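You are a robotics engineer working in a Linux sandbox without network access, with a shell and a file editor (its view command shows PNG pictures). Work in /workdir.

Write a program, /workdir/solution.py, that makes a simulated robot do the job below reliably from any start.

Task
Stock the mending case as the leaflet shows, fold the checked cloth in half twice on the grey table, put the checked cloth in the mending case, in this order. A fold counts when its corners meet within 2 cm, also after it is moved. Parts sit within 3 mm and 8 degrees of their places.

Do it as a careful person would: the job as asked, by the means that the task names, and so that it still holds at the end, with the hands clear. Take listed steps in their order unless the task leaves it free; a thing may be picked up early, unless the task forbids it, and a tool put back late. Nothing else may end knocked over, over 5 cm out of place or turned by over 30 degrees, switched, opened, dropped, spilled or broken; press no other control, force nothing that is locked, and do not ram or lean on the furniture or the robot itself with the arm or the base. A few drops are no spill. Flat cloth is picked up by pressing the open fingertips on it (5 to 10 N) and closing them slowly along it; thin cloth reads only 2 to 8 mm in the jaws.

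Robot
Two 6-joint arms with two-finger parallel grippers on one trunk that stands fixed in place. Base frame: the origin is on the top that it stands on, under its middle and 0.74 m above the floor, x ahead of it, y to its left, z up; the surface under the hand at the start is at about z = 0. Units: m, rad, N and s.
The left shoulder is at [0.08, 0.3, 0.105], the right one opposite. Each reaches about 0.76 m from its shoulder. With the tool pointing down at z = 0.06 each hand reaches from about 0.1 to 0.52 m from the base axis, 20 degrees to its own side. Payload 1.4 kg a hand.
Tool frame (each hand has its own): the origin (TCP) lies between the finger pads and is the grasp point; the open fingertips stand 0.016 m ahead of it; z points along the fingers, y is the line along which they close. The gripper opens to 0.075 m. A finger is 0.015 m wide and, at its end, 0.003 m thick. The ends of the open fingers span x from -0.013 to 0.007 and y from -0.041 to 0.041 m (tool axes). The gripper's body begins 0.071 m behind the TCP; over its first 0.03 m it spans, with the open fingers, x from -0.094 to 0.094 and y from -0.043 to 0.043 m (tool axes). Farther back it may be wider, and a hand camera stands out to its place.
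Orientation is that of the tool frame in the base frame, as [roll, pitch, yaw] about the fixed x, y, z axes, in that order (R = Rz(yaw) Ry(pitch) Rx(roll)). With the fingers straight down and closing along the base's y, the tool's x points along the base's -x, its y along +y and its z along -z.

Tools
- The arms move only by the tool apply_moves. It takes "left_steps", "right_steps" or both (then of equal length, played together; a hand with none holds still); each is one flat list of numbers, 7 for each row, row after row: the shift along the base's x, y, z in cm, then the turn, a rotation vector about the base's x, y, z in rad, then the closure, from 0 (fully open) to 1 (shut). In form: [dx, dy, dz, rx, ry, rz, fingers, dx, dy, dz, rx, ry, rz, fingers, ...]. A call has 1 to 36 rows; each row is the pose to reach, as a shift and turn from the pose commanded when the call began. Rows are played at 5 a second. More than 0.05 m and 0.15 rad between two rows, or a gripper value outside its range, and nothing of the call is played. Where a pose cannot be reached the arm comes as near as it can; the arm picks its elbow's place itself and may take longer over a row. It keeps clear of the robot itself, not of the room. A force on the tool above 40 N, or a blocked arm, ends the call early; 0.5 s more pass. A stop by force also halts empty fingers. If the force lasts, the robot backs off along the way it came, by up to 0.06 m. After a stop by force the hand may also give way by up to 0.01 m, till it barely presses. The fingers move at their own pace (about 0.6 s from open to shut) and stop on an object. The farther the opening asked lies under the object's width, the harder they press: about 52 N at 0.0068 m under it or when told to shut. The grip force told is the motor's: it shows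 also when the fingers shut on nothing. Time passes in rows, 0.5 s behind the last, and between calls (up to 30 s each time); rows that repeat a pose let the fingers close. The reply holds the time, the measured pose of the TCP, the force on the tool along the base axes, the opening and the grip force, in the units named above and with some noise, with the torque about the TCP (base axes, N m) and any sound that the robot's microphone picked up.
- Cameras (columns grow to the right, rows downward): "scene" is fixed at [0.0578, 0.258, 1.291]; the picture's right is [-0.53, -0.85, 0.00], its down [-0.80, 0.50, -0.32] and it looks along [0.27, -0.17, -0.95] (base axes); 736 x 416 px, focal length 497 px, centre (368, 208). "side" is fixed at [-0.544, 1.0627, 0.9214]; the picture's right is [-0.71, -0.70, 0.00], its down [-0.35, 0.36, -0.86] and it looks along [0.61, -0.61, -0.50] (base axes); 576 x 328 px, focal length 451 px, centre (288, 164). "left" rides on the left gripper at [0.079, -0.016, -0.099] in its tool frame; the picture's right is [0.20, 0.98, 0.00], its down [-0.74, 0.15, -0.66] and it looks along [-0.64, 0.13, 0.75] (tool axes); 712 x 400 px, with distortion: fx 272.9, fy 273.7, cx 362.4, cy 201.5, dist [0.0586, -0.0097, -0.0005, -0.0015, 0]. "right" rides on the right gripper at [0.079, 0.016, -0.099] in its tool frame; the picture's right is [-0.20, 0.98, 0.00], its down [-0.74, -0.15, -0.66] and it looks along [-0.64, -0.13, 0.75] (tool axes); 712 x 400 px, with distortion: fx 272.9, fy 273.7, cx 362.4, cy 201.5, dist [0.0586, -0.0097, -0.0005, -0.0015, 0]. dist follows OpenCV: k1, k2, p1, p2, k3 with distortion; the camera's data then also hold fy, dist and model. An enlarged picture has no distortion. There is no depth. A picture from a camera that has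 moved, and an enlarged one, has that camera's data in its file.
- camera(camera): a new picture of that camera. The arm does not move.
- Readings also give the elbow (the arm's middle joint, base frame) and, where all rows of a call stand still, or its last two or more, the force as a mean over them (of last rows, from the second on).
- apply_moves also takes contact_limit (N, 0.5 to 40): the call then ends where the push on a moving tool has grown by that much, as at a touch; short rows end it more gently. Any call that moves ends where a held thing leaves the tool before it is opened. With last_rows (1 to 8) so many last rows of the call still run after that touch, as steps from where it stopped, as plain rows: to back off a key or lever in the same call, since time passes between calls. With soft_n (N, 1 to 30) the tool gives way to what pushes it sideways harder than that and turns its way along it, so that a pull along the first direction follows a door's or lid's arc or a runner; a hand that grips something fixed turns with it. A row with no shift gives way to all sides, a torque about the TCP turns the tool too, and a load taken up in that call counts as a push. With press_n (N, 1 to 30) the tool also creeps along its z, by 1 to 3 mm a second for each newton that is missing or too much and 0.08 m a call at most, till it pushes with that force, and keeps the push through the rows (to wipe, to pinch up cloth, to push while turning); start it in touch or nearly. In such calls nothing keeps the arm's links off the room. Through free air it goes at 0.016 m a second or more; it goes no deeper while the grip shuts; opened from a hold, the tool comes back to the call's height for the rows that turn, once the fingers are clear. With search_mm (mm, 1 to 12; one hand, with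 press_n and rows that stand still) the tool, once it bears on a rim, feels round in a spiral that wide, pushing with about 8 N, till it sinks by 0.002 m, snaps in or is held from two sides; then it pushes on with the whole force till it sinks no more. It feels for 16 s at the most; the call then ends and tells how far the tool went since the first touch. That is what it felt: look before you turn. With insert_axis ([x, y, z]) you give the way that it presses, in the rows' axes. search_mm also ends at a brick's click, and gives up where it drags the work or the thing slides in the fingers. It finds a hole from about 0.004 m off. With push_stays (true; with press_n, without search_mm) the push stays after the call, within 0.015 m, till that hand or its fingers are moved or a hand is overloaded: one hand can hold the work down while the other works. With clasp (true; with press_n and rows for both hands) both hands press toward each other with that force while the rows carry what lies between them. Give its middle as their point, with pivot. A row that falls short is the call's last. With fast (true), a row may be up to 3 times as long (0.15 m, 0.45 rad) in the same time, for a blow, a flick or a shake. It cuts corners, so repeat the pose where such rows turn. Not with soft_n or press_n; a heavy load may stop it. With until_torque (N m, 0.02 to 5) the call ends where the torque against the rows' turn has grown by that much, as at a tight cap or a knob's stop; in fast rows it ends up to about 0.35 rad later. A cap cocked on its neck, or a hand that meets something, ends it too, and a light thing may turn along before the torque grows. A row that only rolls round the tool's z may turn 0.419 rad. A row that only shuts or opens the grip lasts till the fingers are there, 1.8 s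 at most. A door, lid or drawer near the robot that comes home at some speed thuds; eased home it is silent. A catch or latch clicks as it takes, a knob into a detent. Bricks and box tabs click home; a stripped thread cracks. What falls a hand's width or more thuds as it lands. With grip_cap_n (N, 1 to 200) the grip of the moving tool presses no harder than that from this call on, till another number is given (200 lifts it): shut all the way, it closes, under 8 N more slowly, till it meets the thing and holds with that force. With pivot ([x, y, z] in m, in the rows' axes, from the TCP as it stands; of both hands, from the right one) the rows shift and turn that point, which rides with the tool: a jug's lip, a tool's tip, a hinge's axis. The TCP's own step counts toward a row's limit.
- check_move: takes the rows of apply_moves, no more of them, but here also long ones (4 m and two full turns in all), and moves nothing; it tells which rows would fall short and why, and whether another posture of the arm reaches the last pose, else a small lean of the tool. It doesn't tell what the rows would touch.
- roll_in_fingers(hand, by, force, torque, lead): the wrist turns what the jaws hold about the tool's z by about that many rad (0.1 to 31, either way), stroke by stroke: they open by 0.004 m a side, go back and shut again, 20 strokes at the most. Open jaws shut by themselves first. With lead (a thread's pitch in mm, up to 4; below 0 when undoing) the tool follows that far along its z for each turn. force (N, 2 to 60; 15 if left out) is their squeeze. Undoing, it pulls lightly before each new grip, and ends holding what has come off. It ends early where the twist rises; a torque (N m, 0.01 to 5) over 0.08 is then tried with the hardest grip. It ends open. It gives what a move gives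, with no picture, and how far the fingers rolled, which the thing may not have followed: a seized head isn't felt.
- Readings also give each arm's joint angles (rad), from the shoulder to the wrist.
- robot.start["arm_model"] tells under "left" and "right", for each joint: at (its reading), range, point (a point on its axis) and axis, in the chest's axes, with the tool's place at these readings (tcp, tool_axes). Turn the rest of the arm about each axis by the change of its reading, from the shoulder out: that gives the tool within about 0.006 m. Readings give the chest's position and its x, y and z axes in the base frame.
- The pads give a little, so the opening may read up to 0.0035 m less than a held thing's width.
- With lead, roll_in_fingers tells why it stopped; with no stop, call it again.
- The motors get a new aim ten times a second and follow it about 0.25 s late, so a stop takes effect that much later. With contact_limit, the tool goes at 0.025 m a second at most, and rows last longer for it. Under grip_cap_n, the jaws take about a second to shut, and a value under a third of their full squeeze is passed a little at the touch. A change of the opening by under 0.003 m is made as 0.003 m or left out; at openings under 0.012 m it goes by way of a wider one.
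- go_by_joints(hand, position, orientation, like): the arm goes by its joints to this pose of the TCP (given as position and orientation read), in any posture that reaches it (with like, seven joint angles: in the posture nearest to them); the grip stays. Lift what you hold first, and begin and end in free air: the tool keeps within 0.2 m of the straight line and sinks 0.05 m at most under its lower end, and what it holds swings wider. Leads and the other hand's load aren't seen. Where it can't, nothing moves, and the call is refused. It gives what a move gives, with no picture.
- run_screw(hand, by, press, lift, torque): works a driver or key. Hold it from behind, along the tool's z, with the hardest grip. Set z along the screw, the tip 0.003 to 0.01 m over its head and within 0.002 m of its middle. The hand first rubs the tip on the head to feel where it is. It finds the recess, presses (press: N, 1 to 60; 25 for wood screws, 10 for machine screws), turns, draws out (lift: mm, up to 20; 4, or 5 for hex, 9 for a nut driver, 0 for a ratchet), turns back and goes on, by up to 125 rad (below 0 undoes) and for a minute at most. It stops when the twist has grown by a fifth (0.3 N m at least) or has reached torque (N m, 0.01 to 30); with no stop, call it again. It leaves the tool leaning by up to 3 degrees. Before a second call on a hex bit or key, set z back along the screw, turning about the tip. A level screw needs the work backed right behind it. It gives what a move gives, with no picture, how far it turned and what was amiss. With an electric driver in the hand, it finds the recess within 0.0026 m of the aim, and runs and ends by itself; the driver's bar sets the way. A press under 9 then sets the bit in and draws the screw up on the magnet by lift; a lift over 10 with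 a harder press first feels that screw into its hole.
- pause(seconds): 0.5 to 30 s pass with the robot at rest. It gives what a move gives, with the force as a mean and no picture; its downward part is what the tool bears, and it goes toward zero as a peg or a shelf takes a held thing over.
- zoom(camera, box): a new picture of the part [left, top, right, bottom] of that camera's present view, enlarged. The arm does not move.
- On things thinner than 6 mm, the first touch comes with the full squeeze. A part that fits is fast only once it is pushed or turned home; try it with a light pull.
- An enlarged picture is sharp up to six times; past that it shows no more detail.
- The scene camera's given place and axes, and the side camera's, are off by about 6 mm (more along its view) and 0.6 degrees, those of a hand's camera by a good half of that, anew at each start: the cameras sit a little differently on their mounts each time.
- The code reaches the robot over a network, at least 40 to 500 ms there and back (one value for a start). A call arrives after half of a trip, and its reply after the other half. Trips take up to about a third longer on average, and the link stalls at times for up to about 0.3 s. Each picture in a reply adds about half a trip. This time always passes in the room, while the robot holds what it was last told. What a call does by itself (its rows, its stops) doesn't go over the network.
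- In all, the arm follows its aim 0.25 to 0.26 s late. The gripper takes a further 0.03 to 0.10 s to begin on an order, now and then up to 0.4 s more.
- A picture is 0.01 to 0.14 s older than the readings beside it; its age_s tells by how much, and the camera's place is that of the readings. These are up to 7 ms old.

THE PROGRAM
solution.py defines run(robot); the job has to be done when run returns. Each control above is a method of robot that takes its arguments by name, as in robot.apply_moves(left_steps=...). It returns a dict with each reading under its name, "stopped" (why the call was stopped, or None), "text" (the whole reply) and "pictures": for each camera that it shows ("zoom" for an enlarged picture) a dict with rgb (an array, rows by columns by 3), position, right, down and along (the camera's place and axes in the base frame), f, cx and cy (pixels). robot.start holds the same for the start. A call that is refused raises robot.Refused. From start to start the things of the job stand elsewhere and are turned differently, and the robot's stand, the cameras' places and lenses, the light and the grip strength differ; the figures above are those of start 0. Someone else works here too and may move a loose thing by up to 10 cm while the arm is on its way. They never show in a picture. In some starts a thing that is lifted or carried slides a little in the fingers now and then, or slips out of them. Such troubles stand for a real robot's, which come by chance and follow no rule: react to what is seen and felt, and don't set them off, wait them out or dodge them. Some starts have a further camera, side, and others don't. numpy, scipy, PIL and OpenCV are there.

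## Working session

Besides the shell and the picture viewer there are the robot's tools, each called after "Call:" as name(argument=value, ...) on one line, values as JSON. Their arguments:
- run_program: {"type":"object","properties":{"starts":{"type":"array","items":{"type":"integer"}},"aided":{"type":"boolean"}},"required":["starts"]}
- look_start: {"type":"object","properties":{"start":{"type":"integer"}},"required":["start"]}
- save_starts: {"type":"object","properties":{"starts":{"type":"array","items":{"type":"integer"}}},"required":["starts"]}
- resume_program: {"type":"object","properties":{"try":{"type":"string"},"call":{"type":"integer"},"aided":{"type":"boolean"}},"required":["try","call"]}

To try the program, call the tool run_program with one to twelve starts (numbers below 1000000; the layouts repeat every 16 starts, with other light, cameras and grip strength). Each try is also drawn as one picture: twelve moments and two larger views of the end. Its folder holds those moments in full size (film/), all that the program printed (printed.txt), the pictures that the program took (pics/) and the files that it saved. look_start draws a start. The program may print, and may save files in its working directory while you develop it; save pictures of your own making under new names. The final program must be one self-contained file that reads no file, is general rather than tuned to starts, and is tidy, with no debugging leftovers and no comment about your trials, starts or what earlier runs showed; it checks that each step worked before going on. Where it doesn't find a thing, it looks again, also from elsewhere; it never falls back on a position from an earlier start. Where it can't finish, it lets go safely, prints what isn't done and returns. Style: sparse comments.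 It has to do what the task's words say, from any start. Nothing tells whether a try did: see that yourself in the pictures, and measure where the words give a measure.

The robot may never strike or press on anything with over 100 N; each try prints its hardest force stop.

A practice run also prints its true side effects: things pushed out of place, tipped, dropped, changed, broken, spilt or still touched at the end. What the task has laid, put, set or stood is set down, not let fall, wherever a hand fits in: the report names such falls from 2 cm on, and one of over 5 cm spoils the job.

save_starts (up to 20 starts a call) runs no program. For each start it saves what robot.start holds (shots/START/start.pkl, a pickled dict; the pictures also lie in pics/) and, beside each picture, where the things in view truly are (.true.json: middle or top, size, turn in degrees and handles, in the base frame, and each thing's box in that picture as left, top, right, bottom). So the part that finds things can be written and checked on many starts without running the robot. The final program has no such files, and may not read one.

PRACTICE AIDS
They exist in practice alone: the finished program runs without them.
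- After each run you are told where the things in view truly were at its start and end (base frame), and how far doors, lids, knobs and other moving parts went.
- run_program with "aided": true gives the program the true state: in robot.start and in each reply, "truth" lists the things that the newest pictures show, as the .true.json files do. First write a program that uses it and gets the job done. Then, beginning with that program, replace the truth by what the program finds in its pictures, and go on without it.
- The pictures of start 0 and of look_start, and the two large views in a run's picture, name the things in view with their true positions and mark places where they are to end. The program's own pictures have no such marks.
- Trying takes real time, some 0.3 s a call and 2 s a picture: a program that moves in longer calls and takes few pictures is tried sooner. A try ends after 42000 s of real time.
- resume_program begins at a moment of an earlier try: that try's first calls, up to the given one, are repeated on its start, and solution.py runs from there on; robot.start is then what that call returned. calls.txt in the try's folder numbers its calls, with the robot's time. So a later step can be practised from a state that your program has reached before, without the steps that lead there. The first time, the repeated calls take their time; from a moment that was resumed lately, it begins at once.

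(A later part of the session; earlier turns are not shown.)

Call:
run_program(starts=[0,2,9,13], aided=true)

```text
start 0: the program ran to its end; ended at 458 s after 235 calls; force stops 0; side effects: none; picture: runs/137_start0/film.png
truly, at the start (base frame, m): cotton spool middle [0.608, -0.289, 0.017], turned -85.0 degrees; cotton spool middle [0.57, -0.341, 0.017], turned -99.0 degrees; cotton spool middle [0.171, -0.197, 0.017], turned 55.0 degrees; cotton spool middle [0.337, -0.315, 0.017], turned 88.0 degrees; cotton spool middle [0.617, -0.213, 0.017], turned -111.0 degrees; pin pot middle [0.293, -0.381, 0.013], turned 149.0 degrees; thimble middle [0.333, -0.47, 0.011], turned -112.0 degrees; needle tube middle [0.398, -0.299, 0.031], turned 33.0 degrees; tape measure middle [0.475, -0.467, 0.008], turned -158.0 degrees; checked cloth middle [0.386, 0.232, 0.001], its own corners [[0.227, 0.417, 0.002], [0.205, 0.084, 0.001], [0.536, 0.055, 0.001], [0.559, 0.388, 0.001]], 100% lying open; grey table top [0.348, 0.08, 0.0], turned -90.0 degrees; mending case top [0.441, -0.142, 0.005], turned -90.0 degrees; mending case middle [0.398, -0.142, 0.017], turned -90.0 degrees; mending kit leaflet middle [0.647, 0.203, 0.143], turned -90.0 degrees
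truly, at the end (base frame, m): cotton spool middle [0.608, -0.289, 0.017], turned -85.0 degrees; cotton spool middle [0.57, -0.341, 0.017], turned -99.0 degrees; cotton spool middle [0.171, -0.197, 0.017], turned 55.0 degrees; cotton spool middle [0.337, -0.315, 0.017], turned 88.0 degrees; cotton spool middle [0.617, -0.213, 0.017], turned -111.0 degrees; pin pot middle [0.298, -0.156, 0.022], turned -161.0 degrees; thimble middle [0.272, -0.127, 0.022], turned -19.0 degrees; needle tube middle [0.398, -0.299, 0.031], turned 33.0 degrees; tape measure middle [0.302, -0.224, 0.016], turned -158.0 degrees; checked cloth middle [0.386, 0.232, 0.001], its own corners [[0.227, 0.417, 0.002], [0.205, 0.084, 0.001], [0.536, 0.055, 0.001], [0.559, 0.388, 0.001]], 100% lying open; grey table top [0.348, 0.08, 0.0], turned -90.0 degrees; mending case top [0.44, -0.141, 0.005], turned -90.0 degrees; mending case middle [0.397, -0.14, 0.017], turned -90.0 degrees; mending kit leaflet middle [0.647, 0.203, 0.143], turned -90.0 degrees

start 2: the program ran to its end; ended at 1277 s after 688 calls; force stops 0; side effects: none; picture: runs/137_start2/film.png
truly, at the start (base frame, m): cotton spool middle [0.306, -0.59, 0.017], turned 42.0 degrees; cotton spool middle [0.118, -0.582, 0.017], turned -128.0 degrees; cotton spool middle [0.396, -0.587, 0.017], turned -150.0 degrees; cotton spool middle [-0.015, -0.398, 0.017], turned 23.0 degrees; cotton spool middle [0.114, -0.524, 0.017], turned 66.0 degrees; pin pot middle [0.403, -0.642, 0.013], turned 72.0 degrees; thimble middle [0.24, -0.616, 0.011], turned 137.0 degrees; needle tube middle [0.537, -0.478, 0.031], turned -17.0 degrees; tape measure middle [0.127, -0.659, 0.008], turned 171.0 degrees; checked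 cloth middle [0.277, -0.04, 0.001], its own corners [[0.059, 0.07, 0.002], [0.166, -0.246, 0.001], [0.483, -0.146, 0.001], [0.377, 0.17, 0.001]], 100% lying open; grey table top [0.298, -0.17, 0.0], turned -90.0 degrees; mending case top [0.391, -0.392, 0.005], turned -90.0 degrees; mending case middle [0.348, -0.392, 0.017], turned -90.0 degrees; mending kit leaflet middle [0.613, -0.023, 0.143], turned -88.0 degrees
truly, at the end (base frame, m): cotton spool middle [0.301, -0.505, 0.039], turned 86.0 degrees; cotton spool middle [0.234, -0.385, 0.024], turned -46.0 degrees; cotton spool middle [0.243, -0.417, 0.023], turned -136.0 degrees; cotton spool middle [0.212, -0.437, 0.028], turned 84.0 degrees; cotton spool middle [0.211, -0.482, 0.028], turned -62.0 degrees; pin pot middle [0.341, -0.536, 0.014], turned 60.0 degrees; thimble middle [0.29, -0.602, 0.011], turned 161.0 degrees; needle tube middle [0.674, -0.36, 0.008], turned -139.0 degrees; tape measure middle [0.252, -0.476, 0.013], turned 146.0 degrees; checked cloth middle [0.277, -0.04, 0.001], its own corners [[0.059, 0.07, 0.002], [0.166, -0.246, 0.001], [0.483, -0.146, 0.001], [0.377, 0.17, 0.001]], 100% lying open; grey table top [0.298, -0.17, 0.0], turned -90.0 degrees; mending case top [0.391, -0.392, 0.005], turned -90.0 degrees; mending kit leaflet middle [0.613, -0.023, 0.143], turned -88.0 degrees; mending case middle [0.348, -0.392, 0.017], turned -90.0 degrees

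start 9: the program ran to its end; ended at 1686 s after 852 calls; force stops 0; side effects: none; picture: runs/137_start9/film.png
truly, at the start (base frame, m): cotton spool middle [0.367, -0.557, 0.017], turned -92.0 degrees; cotton spool middle [0.422, -0.606, 0.017], turned 103.0 degrees; cotton spool middle [0.454, -0.67, 0.017], turned 170.0 degrees; cotton spool middle [0.14, -0.508, 0.017], turned 2.0 degrees; cotton spool middle [0.188, -0.489, 0.017], turned 12.0 degrees; pin pot middle [0.661, -0.443, 0.013], turned 84.0 degrees; thimble middle [0.395, -0.515, 0.011], turned 91.0 degrees; needle tube middle [0.45, -0.559, 0.031], turned -173.0 degrees; tape measure middle [0.298, -0.525, 0.008], turned -175.0 degrees; checked cloth middle [0.336, 0.042, 0.001], its own corners [[0.105, 0.118, 0.002], [0.256, -0.179, 0.001], [0.555, -0.034, 0.001], [0.404, 0.264, 0.001]], 100% lying open; grey table top [0.348, -0.12, 0.0], turned -90.0 degrees; mending case top [0.441, -0.342, 0.005], turned -90.0 degrees; mending kit leaflet middle [0.66, 0.069, 0.143], turned -92.0 degrees; mending case middle [0.398, -0.342, 0.017], turned -90.0 degrees
truly, at the end (base frame, m): cotton spool middle [0.264, -0.247, 0.028], turned -120.0 degrees; cotton spool middle [0.201, -0.262, 0.017], turned -126.0 degrees; cotton spool middle [0.284, -0.341, 0.028], turned -81.0 degrees; cotton spool middle [0.261, -0.382, 0.028], turned 143.0 degrees; cotton spool middle [0.234, -0.477, 0.013], turned -18.0 degrees; pin pot middle [0.263, -0.315, 0.025], turned -97.0 degrees; thimble middle [0.347, -0.285, 0.013], turned 78.0 degrees; needle tube middle [0.277, -0.288, 0.019], turned -147.0 degrees; tape measure middle [0.302, -0.421, 0.013], turned -131.0 degrees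; checked cloth middle [0.336, 0.042, 0.001], its own corners [[0.105, 0.118, 0.002], [0.256, -0.179, 0.001], [0.555, -0.034, 0.001], [0.404, 0.264, 0.001]], 100% lying open; grey table top [0.348, -0.12, 0.0], turned -90.0 degrees; mending case top [0.442, -0.339, 0.005], turned -91.0 degrees; mending kit leaflet middle [0.66, 0.069, 0.143], turned -92.0 degrees

start 13: the program ran to its end; ended at 1329 s after 686 calls; force stops 0; side effects: none; picture: runs/137_start13/film.png
truly, at the start (base frame, m): cotton spool middle [0.056, -0.473, 0.017], turned -27.0 degrees; cotton spool middle [0.288, -0.62, 0.017], turned 107.0 degrees; cotton spool middle [0.468, -0.498, 0.017], turned 150.0 degrees; cotton spool middle [0.14, -0.47, 0.017], turned 128.0 degrees; cotton spool middle [0.198, -0.545, 0.017], turned -156.0 degrees; pin pot middle [0.396, -0.567, 0.013], turned 113.0 degrees; thimble middle [0.585, -0.343, 0.011], turned 150.0 degrees; needle tube middle [0.487, -0.581, 0.031], turned -117.0 degrees; tape measure middle [0.256, -0.475, 0.008], turned 70.0 degrees; checked cloth middle [0.334, 0.066, 0.001], its own corners [[0.168, 0.244, 0.002], [0.159, -0.089, 0.001], [0.491, -0.105, 0.001], [0.5, 0.229, 0.001]], 100% lying open; grey table top [0.298, -0.07, 0.0], turned -90.0 degrees; mending case top [0.391, -0.292, 0.005], turned -90.0 degrees; mending kit leaflet middle [0.613, 0.055, 0.143], turned -87.0 degrees
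truly, at the end (base frame, m): cotton spool middle [0.239, -0.285, 0.029], turned 146.0 degrees; cotton spool middle [0.196, -0.257, 0.028], turned -147.0 degrees; cotton spool middle [0.196, -0.302, 0.028], turned -42.0 degrees; cotton spool middle [0.142, -0.328, 0.013], turned 7.0 degrees; cotton spool middle [0.31, -0.393, 0.022], turned -45.0 degrees; pin pot middle [0.237, -0.319, 0.018], turned 104.0 degrees; thimble middle [0.25, -0.192, 0.019], turned 6.0 degrees; needle tube middle [0.437, -0.302, 0.013], turned -117.0 degrees; tape measure middle [0.236, -0.384, 0.016], turned 97.0 degrees; checked cloth middle [0.334, 0.066, 0.001], its own corners [[0.168, 0.244, 0.002], [0.159, -0.089, 0.001], [0.491, -0.105, 0.001], [0.5, 0.229, 0.001]], 100% lying open; grey table top [0.298, -0.07, 0.0], turned -90.0 degrees; mending case top [0.376, -0.304, 0.005], turned -90.0 degrees; mending kit leaflet middle [0.613, 0.055, 0.143], turned -87.0 degrees
```

```bash
cd /workdir && for s in 0 2 9 13; do echo "=== $s"; ./lg 137_start$s "DROP|TROUBLE|LOST|noted|inspected|ASIDE|SEATED|CRASH|END" | cut -c1-200 | head -70; done
```

```text
=== 0
5 7s noted brown[340. -313. 0.][0. 0. 1.]0.80
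5 7s noted pin pot[296. -380. 0.][0. 0. 1.]0.79
5 7s noted grey[174. -196. 0.][0. 0. 1.]0.79
5 7s noted needle tube[401. -297. 0.][0. 0. 1.]0.62
5 7s noted thimble[335. -467. 0.][0. 0. 1.]0.57
6 7s noted tape measure[477. -465. 0.][0. 0. 1.]0.87
6 7s noted grey[620. -211. 0.][0. 0. 1.]0.79
6 7s noted pink[612. -288. 0.][0. 0. 1.]0.74
6 7s noted brown[573. -339. 0.][0. 0. 1.]0.72
9 14s inspected pin pot[296. -380. 0.][0. 0. 1.]0.79 [pin pot[293. -376. 0.][0. 0. 1.]0.85]
24 44s DROP pin pot[307. -158. 54.2][0. -0.01 1. ]0.95
24 44s TROUBLE pin pot dropped
25 45s LOST pin pot[307.9 -159.4 11. ][0. 0. 1.]1.00
29 48s SEATED pin pot[305.9 -157.2 5.4][-0.01 0.02 1. ]0.12 [0.9257 -1.1266 0.3502]
32 55s noted pin pot[312.4 -167.4 20.4][-0.57 0.81 0.12]0.70
32 55s noted grey[261. -224. 11.][0. 0. 1.]0.50
35 62s inspected pin pot[312.4 -167.4 20.4][-0.57 0.81 0.12]0.70 [pin pot[310.4 -168.8 20. ][-0.5 0.82 0.27]0.56]
35 62s TROUBLE pin pot it cannot be reached
40 73s SEATED pin pot[306. -156.6 5.7][-0.01 -0. 1. ]0.13 [1.0098 -0.5487 0.7211]
40 73s TROUBLE pin pot it cannot be reached
45 83s SEATED pin pot[305.2 -156.7 5.1][0.03 -0.01 1. ]0.26 [0.1773 -0.6123 0.1034]
45 83s TROUBLE pin pot it cannot be reached
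50 93s SEATED pin pot[305.4 -156.9 5.1][0.02 -0.02 1. ]0.23 [0.4344 -0.8481 0.06 ]
50 93s TROUBLE pin pot it cannot be reached
55 104s SEATED pin pot[305.8 -156.6 5.8][0. 0.01 1. ]0.13 [0.8631 -0.53 0.8186]
55 104s TROUBLE pin pot it cannot be reached
60 114s SEATED pin pot[305.9 -156.8 5.6][-0.01 0.01 1. ]0.14 [0.9205 -0.7437 0.5683]
60 114s TROUBLE pin pot it cannot be reached
65 125s SEATED pin pot[306.5 -158. 5.8][-0.01 0.01 1. ]0.18 [1.4712 -1.93 0.7586]
65 125s TROUBLE pin pot it cannot be reached
70 136s SEATED pin pot[305.9 -156.8 5.6][-0.01 0.01 1. ]0.13 [0.891 -0.7942 0.6224]
70 136s TROUBLE pin pot it cannot be reached
75 147s SEATED pin pot[304.4 -155.6 4.6][0.01 0.02 1. ]0.13 [-0.5707 0.4168 -0.4477]
75 147s TROUBLE pin pot it cannot be reached
79 159s inspected tape measure[477. -465. 0.][0. 0. 1.]0.87 [tape measure[477. -465. 0.][0. 0. 1.]0.91]
94 189s DROP tape measure[445. -355. 93.3][-0.07 0. 1. ]0.93
94 189s TROUBLE tape measure dropped
95 190s LOST tape measure[445.2 -356.4 0. ][0. 0. 1.]1.00
98 194s noted tape measure[463. -358. 0.][0. 0. 1.]0.85
101 201s inspected tape measure[463. -358. 0.][0. 0. 1.]0.85 [tape measure[461. -356. 0.][0. 0. 1.]0.89]
138 268s SEATED tape measure[306.1 -223.6 5.6][-0.04 0.01 1. ]0.46 [1.1449 0.4293 0.5766]
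141 274s inspected thimble[335. -467. 0.][0. 0. 1.]0.57 [thimble[335. -470. 0.][0. 0. 1.]0.78]
158 306s DROP thimble[342.3 -448.1 74.4][0.03 -0.02 1. ]0.92
158 306s TROUBLE thimble dropped
159 308s LOST thimble[342.6 -449.8 0. ][0. 0. 1.]1.00
162 314s noted thimble[227.9 -409.9 13.1][0.45 0.86 -0.22]0.76
165 323s inspected thimble[227.9 -409.9 13.1][0.45 0.86 -0.22]0.76 [thimble[229.3 -417.1 5.7][0.42 0.9 -0.06]0.85]
177 349s TROUBLE thimble the right arm cannot get there
183 362s ASIDE [0.284 -0.1214 0.011 ] lean 1.0367 0.9485
186 371s LOST thimble[284. -121.4 11. ][0. 0. 1.]0.85
189 378s inspected thimble[284. -121.4 11. ][0. 0. 1.]0.85 [thimble[285.2 -118.7 14.7][-0.67 -0.58 0.46]0.57, thimble[291.6 -109.6 35.8][0.01 -0.04 -1. ]0.39]
204 411s TROUBLE thimble the fingers did not close on it
207 417s TROUBLE thimble the right arm fell short
211 423s TROUBLE thimble the right arm fell short
215 429s TROUBLE thimble the right arm fell short
219 435s TROUBLE thimble the right arm fell short
223 441s TROUBLE thimble the right arm fell short
227 447s TROUBLE thimble the right arm fell short
231 452s TROUBLE thimble the right arm fell short
235 458s CRASH ~~~~~~~~~~~~^^
=== 2
6 10s noted tape measure[140.4 -638.6 0. ][0. 0. 1.]0.88
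6 10s noted grey[126.3 -503.8 0. ][0. 0. 1.]0.84
6 10s noted brown[319.3 -566.9 0. ][0. 0. 1.]0.78
6 10s noted brown[-4.5 -379.7 0. ][0. 0. 1.]0.78
6 10s noted brown[130.2 -561.7 0. ][0. 0. 1.]0.74
6 10s noted thimble[253.7 -593.9 0. ][0. 0. 1.]0.57
7 10s noted pin pot[417.1 -618.4 0. ][0. 0. 1.]0.73
7 10s noted grey[409.2 -562.5 0. ][0. 0. 1.]0.72
11 19s noted needle tube[549.6 -452.4 0. ][0. 0. 1.]0.46
14 22s inspected pin pot[417.1 -618.4 0. ][0. 0. 1.]0.73 [pin pot[415.1 -619.4 0. ][0. 0. 1.]0.73]
30 46s DROP pin pot[384.3 -517.3 86. ][-0.54 0.3 0.78]0.94
30 46s TROUBLE pin pot dropped
31 47s LOST pin pot[379.6 -514. 0. ][0. 0. 1.]1.00
34 50s noted pin pot[366.4 -518.1 15.7][-0.9 0.43 -0.01]0.65
34 50s noted grey[225.6 -455.2 11. ][0. 0. 1.]0.48
37 56s inspected pin pot[366.4 -518.1 15.7][-0.9 0.43 -0.01]0.65 [pin pot[367.3 -518.2 12.3][-0.89 0.46 0.03]0.84, pin pot[378.2 -528.2 24.7][-0.17 0.25 -0.95]0.21]
37 56s TROUBLE pin pot it cannot be reached
38 62s TROUBLE pin pot it cannot be reached
39 68s TROUBLE pin pot it cannot be reached
40 73s TROUBLE pin pot it cannot be reached
41 79s TROUBLE pin pot it cannot be reached
42 84s TROUBLE pin pot it cannot be reached
43 90s TROUBLE pin pot it cannot be reached
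44 95s TROUBLE pin pot it cannot be reached
45 101s TROUBLE pin pot it cannot be reached
49 110s inspected tape measure[140.4 -638.6 0. ][0. 0. 1.]0.88 [tape measure[137.4 -638.6 0. ][0. 0. 1.]0.90]
57 121s LOST tape measure[138.6 -639. -1.1][0. 0. 1.]0.90
57 121s TROUBLE tape measure it is no longer where it was
64 135s noted tape measure[134.2 -695.7 0. ][0. 0. 1.]0.88
69 146s inspected tape measure[134.2 -695.7 0. ][0. 0. 1.]0.88 [tape measure[132.2 -694.7 0. ][0. 0. 1.]0.94]
85 171s DROP tape measure[224.1 -603.3 100.2][-0.62 -0.13 0.78]0.86
85 171s TROUBLE tape measure dropped
86 172s LOST tape measure[219.4 -603.6 0. ][0. 0. 1.]1.00
89 178s noted tape measure[291.2 -610.7 16.3][-0.16 -0.27 -0.95]0.87
92 184s inspected tape measure[291.2 -610.7 16.3][-0.16 -0.27 -0.95]0.87 [tape measure[291.2 -609.7 0. ][0. 0. 1.]0.87, tape measure[270.1 -595.7 21.5][0.63 -0.55 -0.55]0.64]
96 194s noted thimble[303.4 -579.1 0. ][0. 0. 1.]0.55
131 241s SEATED tape measure[263.7 -453. 4.8][0.02 -0. 1. ]0.55 [-0.4323 0.4424 -0.2276]
134 243s inspected thimble[253.7 -593.9 0. ][0. 0. 1.]0.57 []
137 246s inspected thimble[303.4 -579.1 0. ][0. 0. 1.]0.55 [pink[319.4 -567.1 0. ][0. 0. 1.]0.84, thimble[301.4 -580.1 0. ][0. 0. 1.]0.67]
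168 295s TROUBLE thimble it was not found
201 373s TROUBLE thimble it was not found
226 421s TROUBLE thimble it was not found
227 423s TROUBLE thimble it was not found
228 424s TROUBLE thimble it was not found
229 425s TROUBLE thimble it was not found
230 426s TROUBLE thimble it was not found
231 427s TROUBLE thimble it was not found
232 428s TROUBLE thimble it was not found
233 430s TROUBLE thimble it was not found
238 438s inspected needle tube[549.6 -452.4 0. ][0. 0. 1.]0.46 [needle tube[547.6 -454.4 0. ][0. 0. 1.]0.77]
254 459s DROP needle tube[546.3 -444.4 60.9][-0.59 0.22 0.78]0.59
254 459s TROUBLE needle tube dropped
255 460s LOST needle tube[529.9 -437.6 0. ][0. 0. 1.]1.00
258 464s noted needle tube[683.1 -320.8 59.2][-0.07 -0.23 -0.97]0.54
261 469s inspected needle tube[683.1 -320.8 59.2][-0.07 -0.23 -0.97]0.54 [needle tube[708.5 -352.2 4.9][-0.68 0.73 0.01]0.83, needle tube[687. -342.7 5. ][-0.22 0.97 0.11]0.29]
261 469s TROUBLE needle tube it cannot be reached
262 475s TROUBLE needle tube it cannot be reached
263 480s TROUBLE needle tube it cannot be reached
264 485s TROUBLE needle tube it cannot be reached
265 490s TROUBLE needle tube it cannot be reached
266 495s TROUBLE needle tube it cannot be reached
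267 499s TROUBLE needle tube it cannot be reached
268 504s TROUBLE needle tube it cannot be reached
269 509s TROUBLE needle tube it cannot be reached
273 518s inspected grey[126.3 -503.8 0. ][0. 0. 1.]0.84 [grey[124.3 -504.8 0. ][0. 0. 1.]0.83]
276 522s inspected brown[-4.5 -379.7 0. ][0. 0. 1.]0.78 [brown[-4.5 -379.7 0. ][0. 0. 1.]0.86]
279 524s inspected brown[130.2 -561.7 0. ][0. 0. 1.]0.74 [orange[130.2 -560.7 0. ][0. 0. 1.]0.87]
282 528s inspected grey[409.2 -562.5 0. ][0. 0. 1.]0.72 [teal[408.2 -561.5 0. ][0. 0. 1.]0.87]
298 552s DROP teal[271.6 -412.7 79.6][-0.45 0.45 0.77]0.95
298 552s TROUBLE teal dropped
=== 9
6 11s noted tape measure[290. -519.2 0. ][0. 0. 1.]0.88
6 11s noted brown[414.4 -599.6 0. ][0. 0. 1.]0.83
6 11s noted brown[132.9 -502. 0. ][0. 0. 1.]0.82
6 11s noted brown[360.2 -551.9 0. ][0. 0. 1.]0.76
6 11s noted thimble[387. -510.8 0. ][0. 0. 1.]0.70
6 11s noted grey[179.8 -483.8 0. ][0. 0. 1.]0.68
7 11s noted grey[446.7 -663.5 0. ][0. 0. 1.]0.58
7 11s noted pin pot[653.6 -438.4 0. ][0. 0. 1.]0.44
14 28s noted needle tube[443.2 -558.5 0. ][0. 0. 1.]0.82
17 32s inspected pin pot[653.6 -438.4 0. ][0. 0. 1.]0.44 [pin pot[656.6 -435.4 0. ][0. 0. 1.]0.85]
33 60s DROP pin pot[300.2 -355.3 36.4][-0.25 0.14 0.96]1.00
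33 60s TROUBLE pin pot dropped
34 61s LOST pin pot[301. -356.3 11. ][0. 0. 1.]1.00
40 69s SEATED pin pot[295.2 -352.9 5.8][0.01 0.02 1. ]0.28 [0.171 -0.8636 0.8444]
43 75s noted pin pot[242.1 -310.8 24.6][0.99 -0.09 -0.1 ]0.59
43 75s noted grey[257.5 -423.4 11. ][0. 0. 1.]0.46
46 83s inspected pin pot[242.1 -310.8 24.6][0.99 -0.09 -0.1 ]0.59 [pin pot[246.2 -314.3 21.9][0.99 -0.06 0.14]0.78]
56 103s TROUBLE pin pot the fingers did not close on it
63 111s SEATED pin pot[294.6 -352.1 4.7][-0. 0.01 1. ]0.20 [-0.3934 -0.1528 -0.2648]
73 130s TROUBLE pin pot the fingers did not close on it
80 139s SEATED pin pot[296. -353.6 6.4][0.01 0.02 1. ]0.19 [0.9864 -1.5709 1.3629]
90 158s TROUBLE pin pot the fingers did not close on it
97 166s SEATED pin pot[295.3 -352.5 5.3][-0.02 0.01 1. ]0.22 [0.3406 -0.5182 0.2653]
111 193s TROUBLE pin pot the fingers did not close on it
118 201s SEATED pin pot[296.4 -353.6 6.2][-0.02 0.04 1. ]0.29 [1.4289 -1.5818 1.2499]
118 201s TROUBLE pin pot it cannot be reached
123 210s SEATED pin pot[295.4 -351.9 5.1][-0.02 -0.02 1. ]0.18 [0.3777 0.14 0.1116]
123 210s TROUBLE pin pot it cannot be reached
128 220s SEATED pin pot[295.8 -352.5 5.6][-0.01 0.01 1. ]0.16 [0.831 -0.5396 0.6436]
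128 220s TROUBLE pin pot it cannot be reached
133 228s SEATED pin pot[296.5 -353. 6.2][-0.02 0.02 1. ]0.19 [1.4694 -1.006 1.1591]
133 228s TROUBLE pin pot it cannot be reached
138 238s SEATED pin pot[295.2 -352.5 5.2][-0.01 0. 1. ]0.14 [0.1697 -0.4661 0.2287]
138 238s TROUBLE pin pot it cannot be reached
142 249s inspected tape measure[290. -519.2 0. ][0. 0. 1.]0.88 [tape measure[292. -524.2 0. ][0. 0. 1.]0.93]
160 281s DROP tape measure[311.6 -486.5 55. ][-0.55 0.3 0.78]0.97
160 281s TROUBLE tape measure dropped
161 282s LOST tape measure[307.7 -484.9 0. ][0. 0. 1.]1.00
164 287s noted tape measure[362.2 -514.6 15.3][-0.11 -0.12 -0.99]0.87
167 296s inspected tape measure[362.2 -514.6 15.3][-0.11 -0.12 -0.99]0.87 [tape measure[369.2 -516.6 0. ][0. 0. 1.]0.89]
198 348s SEATED tape measure[295.5 -419.5 5.2][0. -0.04 1. ]0.67 [0.4971 0.5363 0.2147]
201 352s inspected thimble[387. -510.8 0. ][0. 0. 1.]0.70 [thimble[398. -510.8 0. ][0. 0. 1.]0.76]
219 384s DROP thimble[347.3 -274.9 61.1][-0.64 -0.03 0.77]0.91
219 384s TROUBLE thimble dropped
220 386s LOST thimble[338.9 -275.7 5. ][0. 0. 1.]1.00
223 390s noted thimble[341.7 -272.1 16.7][0. -1. -0.06]0.50
226 398s inspected thimble[341.7 -272.1 16.7][0. -1. -0.06]0.50 [thimble[347. -273.8 12. ][-0.1 -0.99 -0.11]0.50, thimble[346.5 -272.3 9.2][-0.1 0.98 0.17]0.20]
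241 432s TROUBLE thimble the fingers did not close on it
245 439s TROUBLE thimble it cannot be reached
246 445s TROUBLE thimble it cannot be reached
247 451s TROUBLE thimble it cannot be reached
248 457s TROUBLE thimble it cannot be reached
249 463s TROUBLE thimble it cannot be reached
250 469s TROUBLE thimble it cannot be reached
251 475s TROUBLE thimble it cannot be reached
252 481s TROUBLE thimble it cannot be reached
256 491s inspected needle tube[443.2 -558.5 0. ][0. 0. 1.]0.82 [needle tube[444.2 -554.5 0. ][0. 0. 1.]0.87]
272 520s DROP needle tube[332.3 -297.7 59.7][-0.64 0. 0.77]0.82
272 520s TROUBLE needle tube dropped
273 521s LOST needle tube[313.6 -298. 11. ][0. 0. 1.]1.00
277 526s SEATED needle tube[296.6 -293.6 5.6][-0. -0.02 1. ]0.23 [0.5873 0.4014 0.5553]
280 532s noted needle tube[284.8 -311.1 17.9][-0.58 0.81 0.1 ]0.80
283 540s inspected needle tube[284.8 -311.1 17.9][-0.58 0.81 0.1 ]0.80 [needle tube[287.8 -314.4 15.4][-0.59 0.81 0. ]0.72, needle tube[262.3 -288.7 24.9][0.77 -0.57 -0.29]0.25, needle tube[279.7 -318
283 540s TROUBLE needle tube it cannot be reached
288 549s SEATED needle tube[297.3 -294.6 5.9][-0.02 0.02 1. ]0.21 [1.3173 -0.6165 0.9088]
288 549s TROUBLE needle tube it cannot be reached
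293 559s SEATED needle tube[296. -294.3 5.9][0.01 0. 1. ]0.28 [0.0491 -0.3067 0.8526]
293 559s TROUBLE needle tube it cannot be reached
298 567s SEATED needle tube[296.1 -294.5 5.4][-0. 0.01 1. ]0.23 [0.0657 -0.5515 0.4311]
298 567s TROUBLE needle tube it cannot be reached
=== 13
6 11s noted tape measure[264.1 -485.6 0. ][0. 0. 1.]0.87
6 11s noted grey[206.1 -555.5 0. ][0. 0. 1.]0.79
6 11s noted orange[296.3 -630.2 0. ][0. 0. 1.]0.76
6 11s noted teal[475.4 -506.5 0. ][0. 0. 1.]0.62
6 11s noted pin pot[403.5 -576.5 0. ][0. 0. 1.]0.61
6 11s noted thimble[591.1 -350.7 0. ][0. 0. 1.]0.60
7 11s noted needle tube[494.6 -589.2 0. ][0. 0. 1.]0.74
13 24s noted pink[59.1 -487.7 0. ][0. 0. 1.]0.79
13 24s noted brown[145. -484.4 0. ][0. 0. 1.]0.64
16 27s inspected pin pot[403.5 -576.5 0. ][0. 0. 1.]0.61 [pin pot[401.5 -579.5 0. ][0. 0. 1.]0.85]
31 53s DROP pin pot[258.6 -318.1 28.7][0. -0. 1.]0.97
31 53s TROUBLE pin pot dropped
32 54s LOST pin pot[259. -317.6 11. ][0. 0. 1.]1.00
38 61s SEATED pin pot[258.6 -318.2 5.3][0.04 -0.01 1. ]0.32 [-0.4917 -0.34 0.2946]
41 67s noted pin pot[259.6 -316.7 11. ][0. 0. 1.]0.53
44 75s inspected pin pot[259.6 -316.7 11. ][0. 0. 1.]0.53 [pin pot[244.2 -326. 23.7][0.86 0.48 0.17]0.34, pin pot[278.4 -308.7 34.7][-0.38 -0.06 -0.92]0.24]
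47 80s noted pin pot[258.6 -317.7 11. ][0. 0. 1.]0.48
50 84s inspected pin pot[258.6 -317.7 11. ][0. 0. 1.]0.48 [pin pot[258.6 -318.7 11. ][0. 0. 1.]0.43]
85 134s SEATED pin pot[258.8 -317.7 4.7][-0. 0.01 1. ]0.76 [-0.2166 0.0964 -0.3286]
88 137s inspected tape measure[264.1 -485.6 0. ][0. 0. 1.]0.87 [tape measure[264.1 -488.6 0. ][0. 0. 1.]0.92]
103 162s DROP tape measure[258.4 -387.7 30.4][0. 0.01 1. ]0.95
103 162s TROUBLE tape measure dropped
104 163s LOST tape measure[258.1 -387.1 11. ][0. 0. 1.]1.00
110 170s SEATED tape measure[259.5 -385.3 4.9][0.02 -0.01 1. ]0.21 [0.1678 0.5011 -0.1315]
113 175s noted tape measure[258.9 -378.5 21.9][-0.16 0.43 0.89]0.87
117 186s inspected tape measure[258.9 -378.5 21.9][-0.16 0.43 0.89]0.87 [tape measure[259.4 -384.6 27.9][-0.08 0.2 -0.98]0.67, tape measure[232.9 -388.1 31. ][0.87 0.19 -0.46]0.60]
117 186s TROUBLE tape measure it cannot be reached
122 195s SEATED tape measure[259. -386.2 4.6][0.01 0.02 1. ]0.20 [-0.3244 -0.4115 -0.3852]
122 195s TROUBLE tape measure it cannot be reached
127 204s SEATED tape measure[259.1 -385.8 4.7][0. -0. 1.]0.21 [-0.2335 -0.0067 -0.2979]
127 204s TROUBLE tape measure it cannot be reached
132 213s SEATED tape measure[259.3 -386.2 4.3][-0.03 -0.02 1. ]0.14 [-0.0759 -0.4094 -0.6529]
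132 213s TROUBLE tape measure it cannot be reached
137 221s SEATED tape measure[259.2 -386.2 4.4][-0.03 0. 1. ]0.24 [-0.1489 -0.3437 -0.5744]
137 221s TROUBLE tape measure it cannot be reached
142 230s SEATED tape measure[259. -385.8 4.8][0.02 -0. 1. ]0.17 [-0.3372 0.0072 -0.1897]
142 230s TROUBLE tape measure it cannot be reached
147 239s SEATED tape measure[259.3 -386.1 5. ][0.01 -0. 1. ]0.16 [-0.0133 -0.2175 0.003 ]
147 239s TROUBLE tape measure it cannot be reached
152 248s SEATED tape measure[259.4 -385.8 5.1][0. -0.01 1. ]0.14 [0.0805 0.0409 0.1242]
152 248s TROUBLE tape measure it cannot be reached
157 257s SEATED tape measure[259.4 -386.3 4.9][-0.01 0.02 1. ]0.16 [0.1017 -0.4673 -0.0718]
157 257s TROUBLE tape measure it cannot be reached
161 268s inspected thimble[591.1 -350.7 0. ][0. 0. 1.]0.60 [thimble[595.1 -348.7 0. ][0. 0. 1.]0.80]
176 292s DROP thimble[265.9 -210. 43.8][0.01 -0. 1. ]0.91
176 292s TROUBLE thimble dropped
177 294s LOST thimble[267.6 -209.2 11. ][0. 0. 1.]1.00
181 296s SEATED thimble[260.1 -212.1 11.3][0.01 -0.02 1. ]0.33 [0.4411 -0.2677 0.3345]
184 301s noted thimble[274.7 -179.6 19.4][-0.09 -0.96 0.26]0.57
187 310s inspected thimble[274.7 -179.6 19.4][-0.09 -0.96 0.26]0.57 [thimble[270. -181.6 19.8][0.18 -0.98 -0.03]0.66, thimble[292.2 -191.2 5. ][-0.3 0.94 0.15]0.38]
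187 310s TROUBLE thimble it cannot be reached
192 318s SEATED thimble[260.2 -211.7 11.3][-0.01 -0.02 1. ]0.43 [0.5173 0.0954 0.3113]
195 323s inspected needle tube[494.6 -589.2 0. ][0. 0. 1.]0.74 [needle tube[494.6 -594.2 0. ][0. 0. 1.]0.86, needle tube[479.6 -577.2 0. ][0. 0. 1.]0.23]
215 355s DROP needle tube[492.8 -438. 91.6][-0.58 0.24 0.78]0.73
215 355s TROUBLE needle tube dropped
216 356s LOST needle tube[477.2 -430.9 0. ][0. 0. 1.]1.00
219 360s noted needle tube[481.8 -323.7 8.3][-0.89 0.46 0.04]0.78
219 360s noted needle tube[460.3 -300.3 63.4][-0.27 -0.08 -0.96]0.52
222 366s inspected needle tube[481.8 -323.7 8.3][-0.89 0.46 0.04]0.78 [needle tube[486.6 -317.9 10.3][-0.87 0.5 -0.04]0.65, needle tube[499.9 -301.4 -5.5][-0.79 -0.35 0.51]0.29]
222 366s TROUBLE needle tube it cannot be reached
223 373s TROUBLE needle tube it cannot be reached
224 378s TROUBLE needle tube it cannot be reached
225 384s TROUBLE needle tube it cannot be reached
226 389s TROUBLE needle tube it cannot be reached
227 394s TROUBLE needle tube it cannot be reached
228 400s TROUBLE needle tube it cannot be reached
229 405s TROUBLE needle tube it cannot be reached
230 411s TROUBLE needle tube it cannot be reached
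234 420s inspected teal[475.4 -506.5 0. ][0. 0. 1.]0.62 [teal[477.4 -507.5 0. ][0. 0. 1.]0.89]
250 446s DROP teal[453. -459.6 68.6][-0.31 0.55 0.78]0.95
```

```bash
cd /workdir; wc src/*.py
```

```text
   199    846   6550 src/1_geometry.py
   295   1686  13779 src/2_vision.py
   137    713   6577 src/3_room.py
   241   1469  11784 src/4_parts.py
   457   2494  23224 src/5_robot.py
   403   2198  20290 src/6_stock.py
   553   3373  29352 src/7_cloth.py
    22     83    812 src/8_run.py
   101    848   7174 src/dev_hooks.py
  2408  13710 119542 total
```

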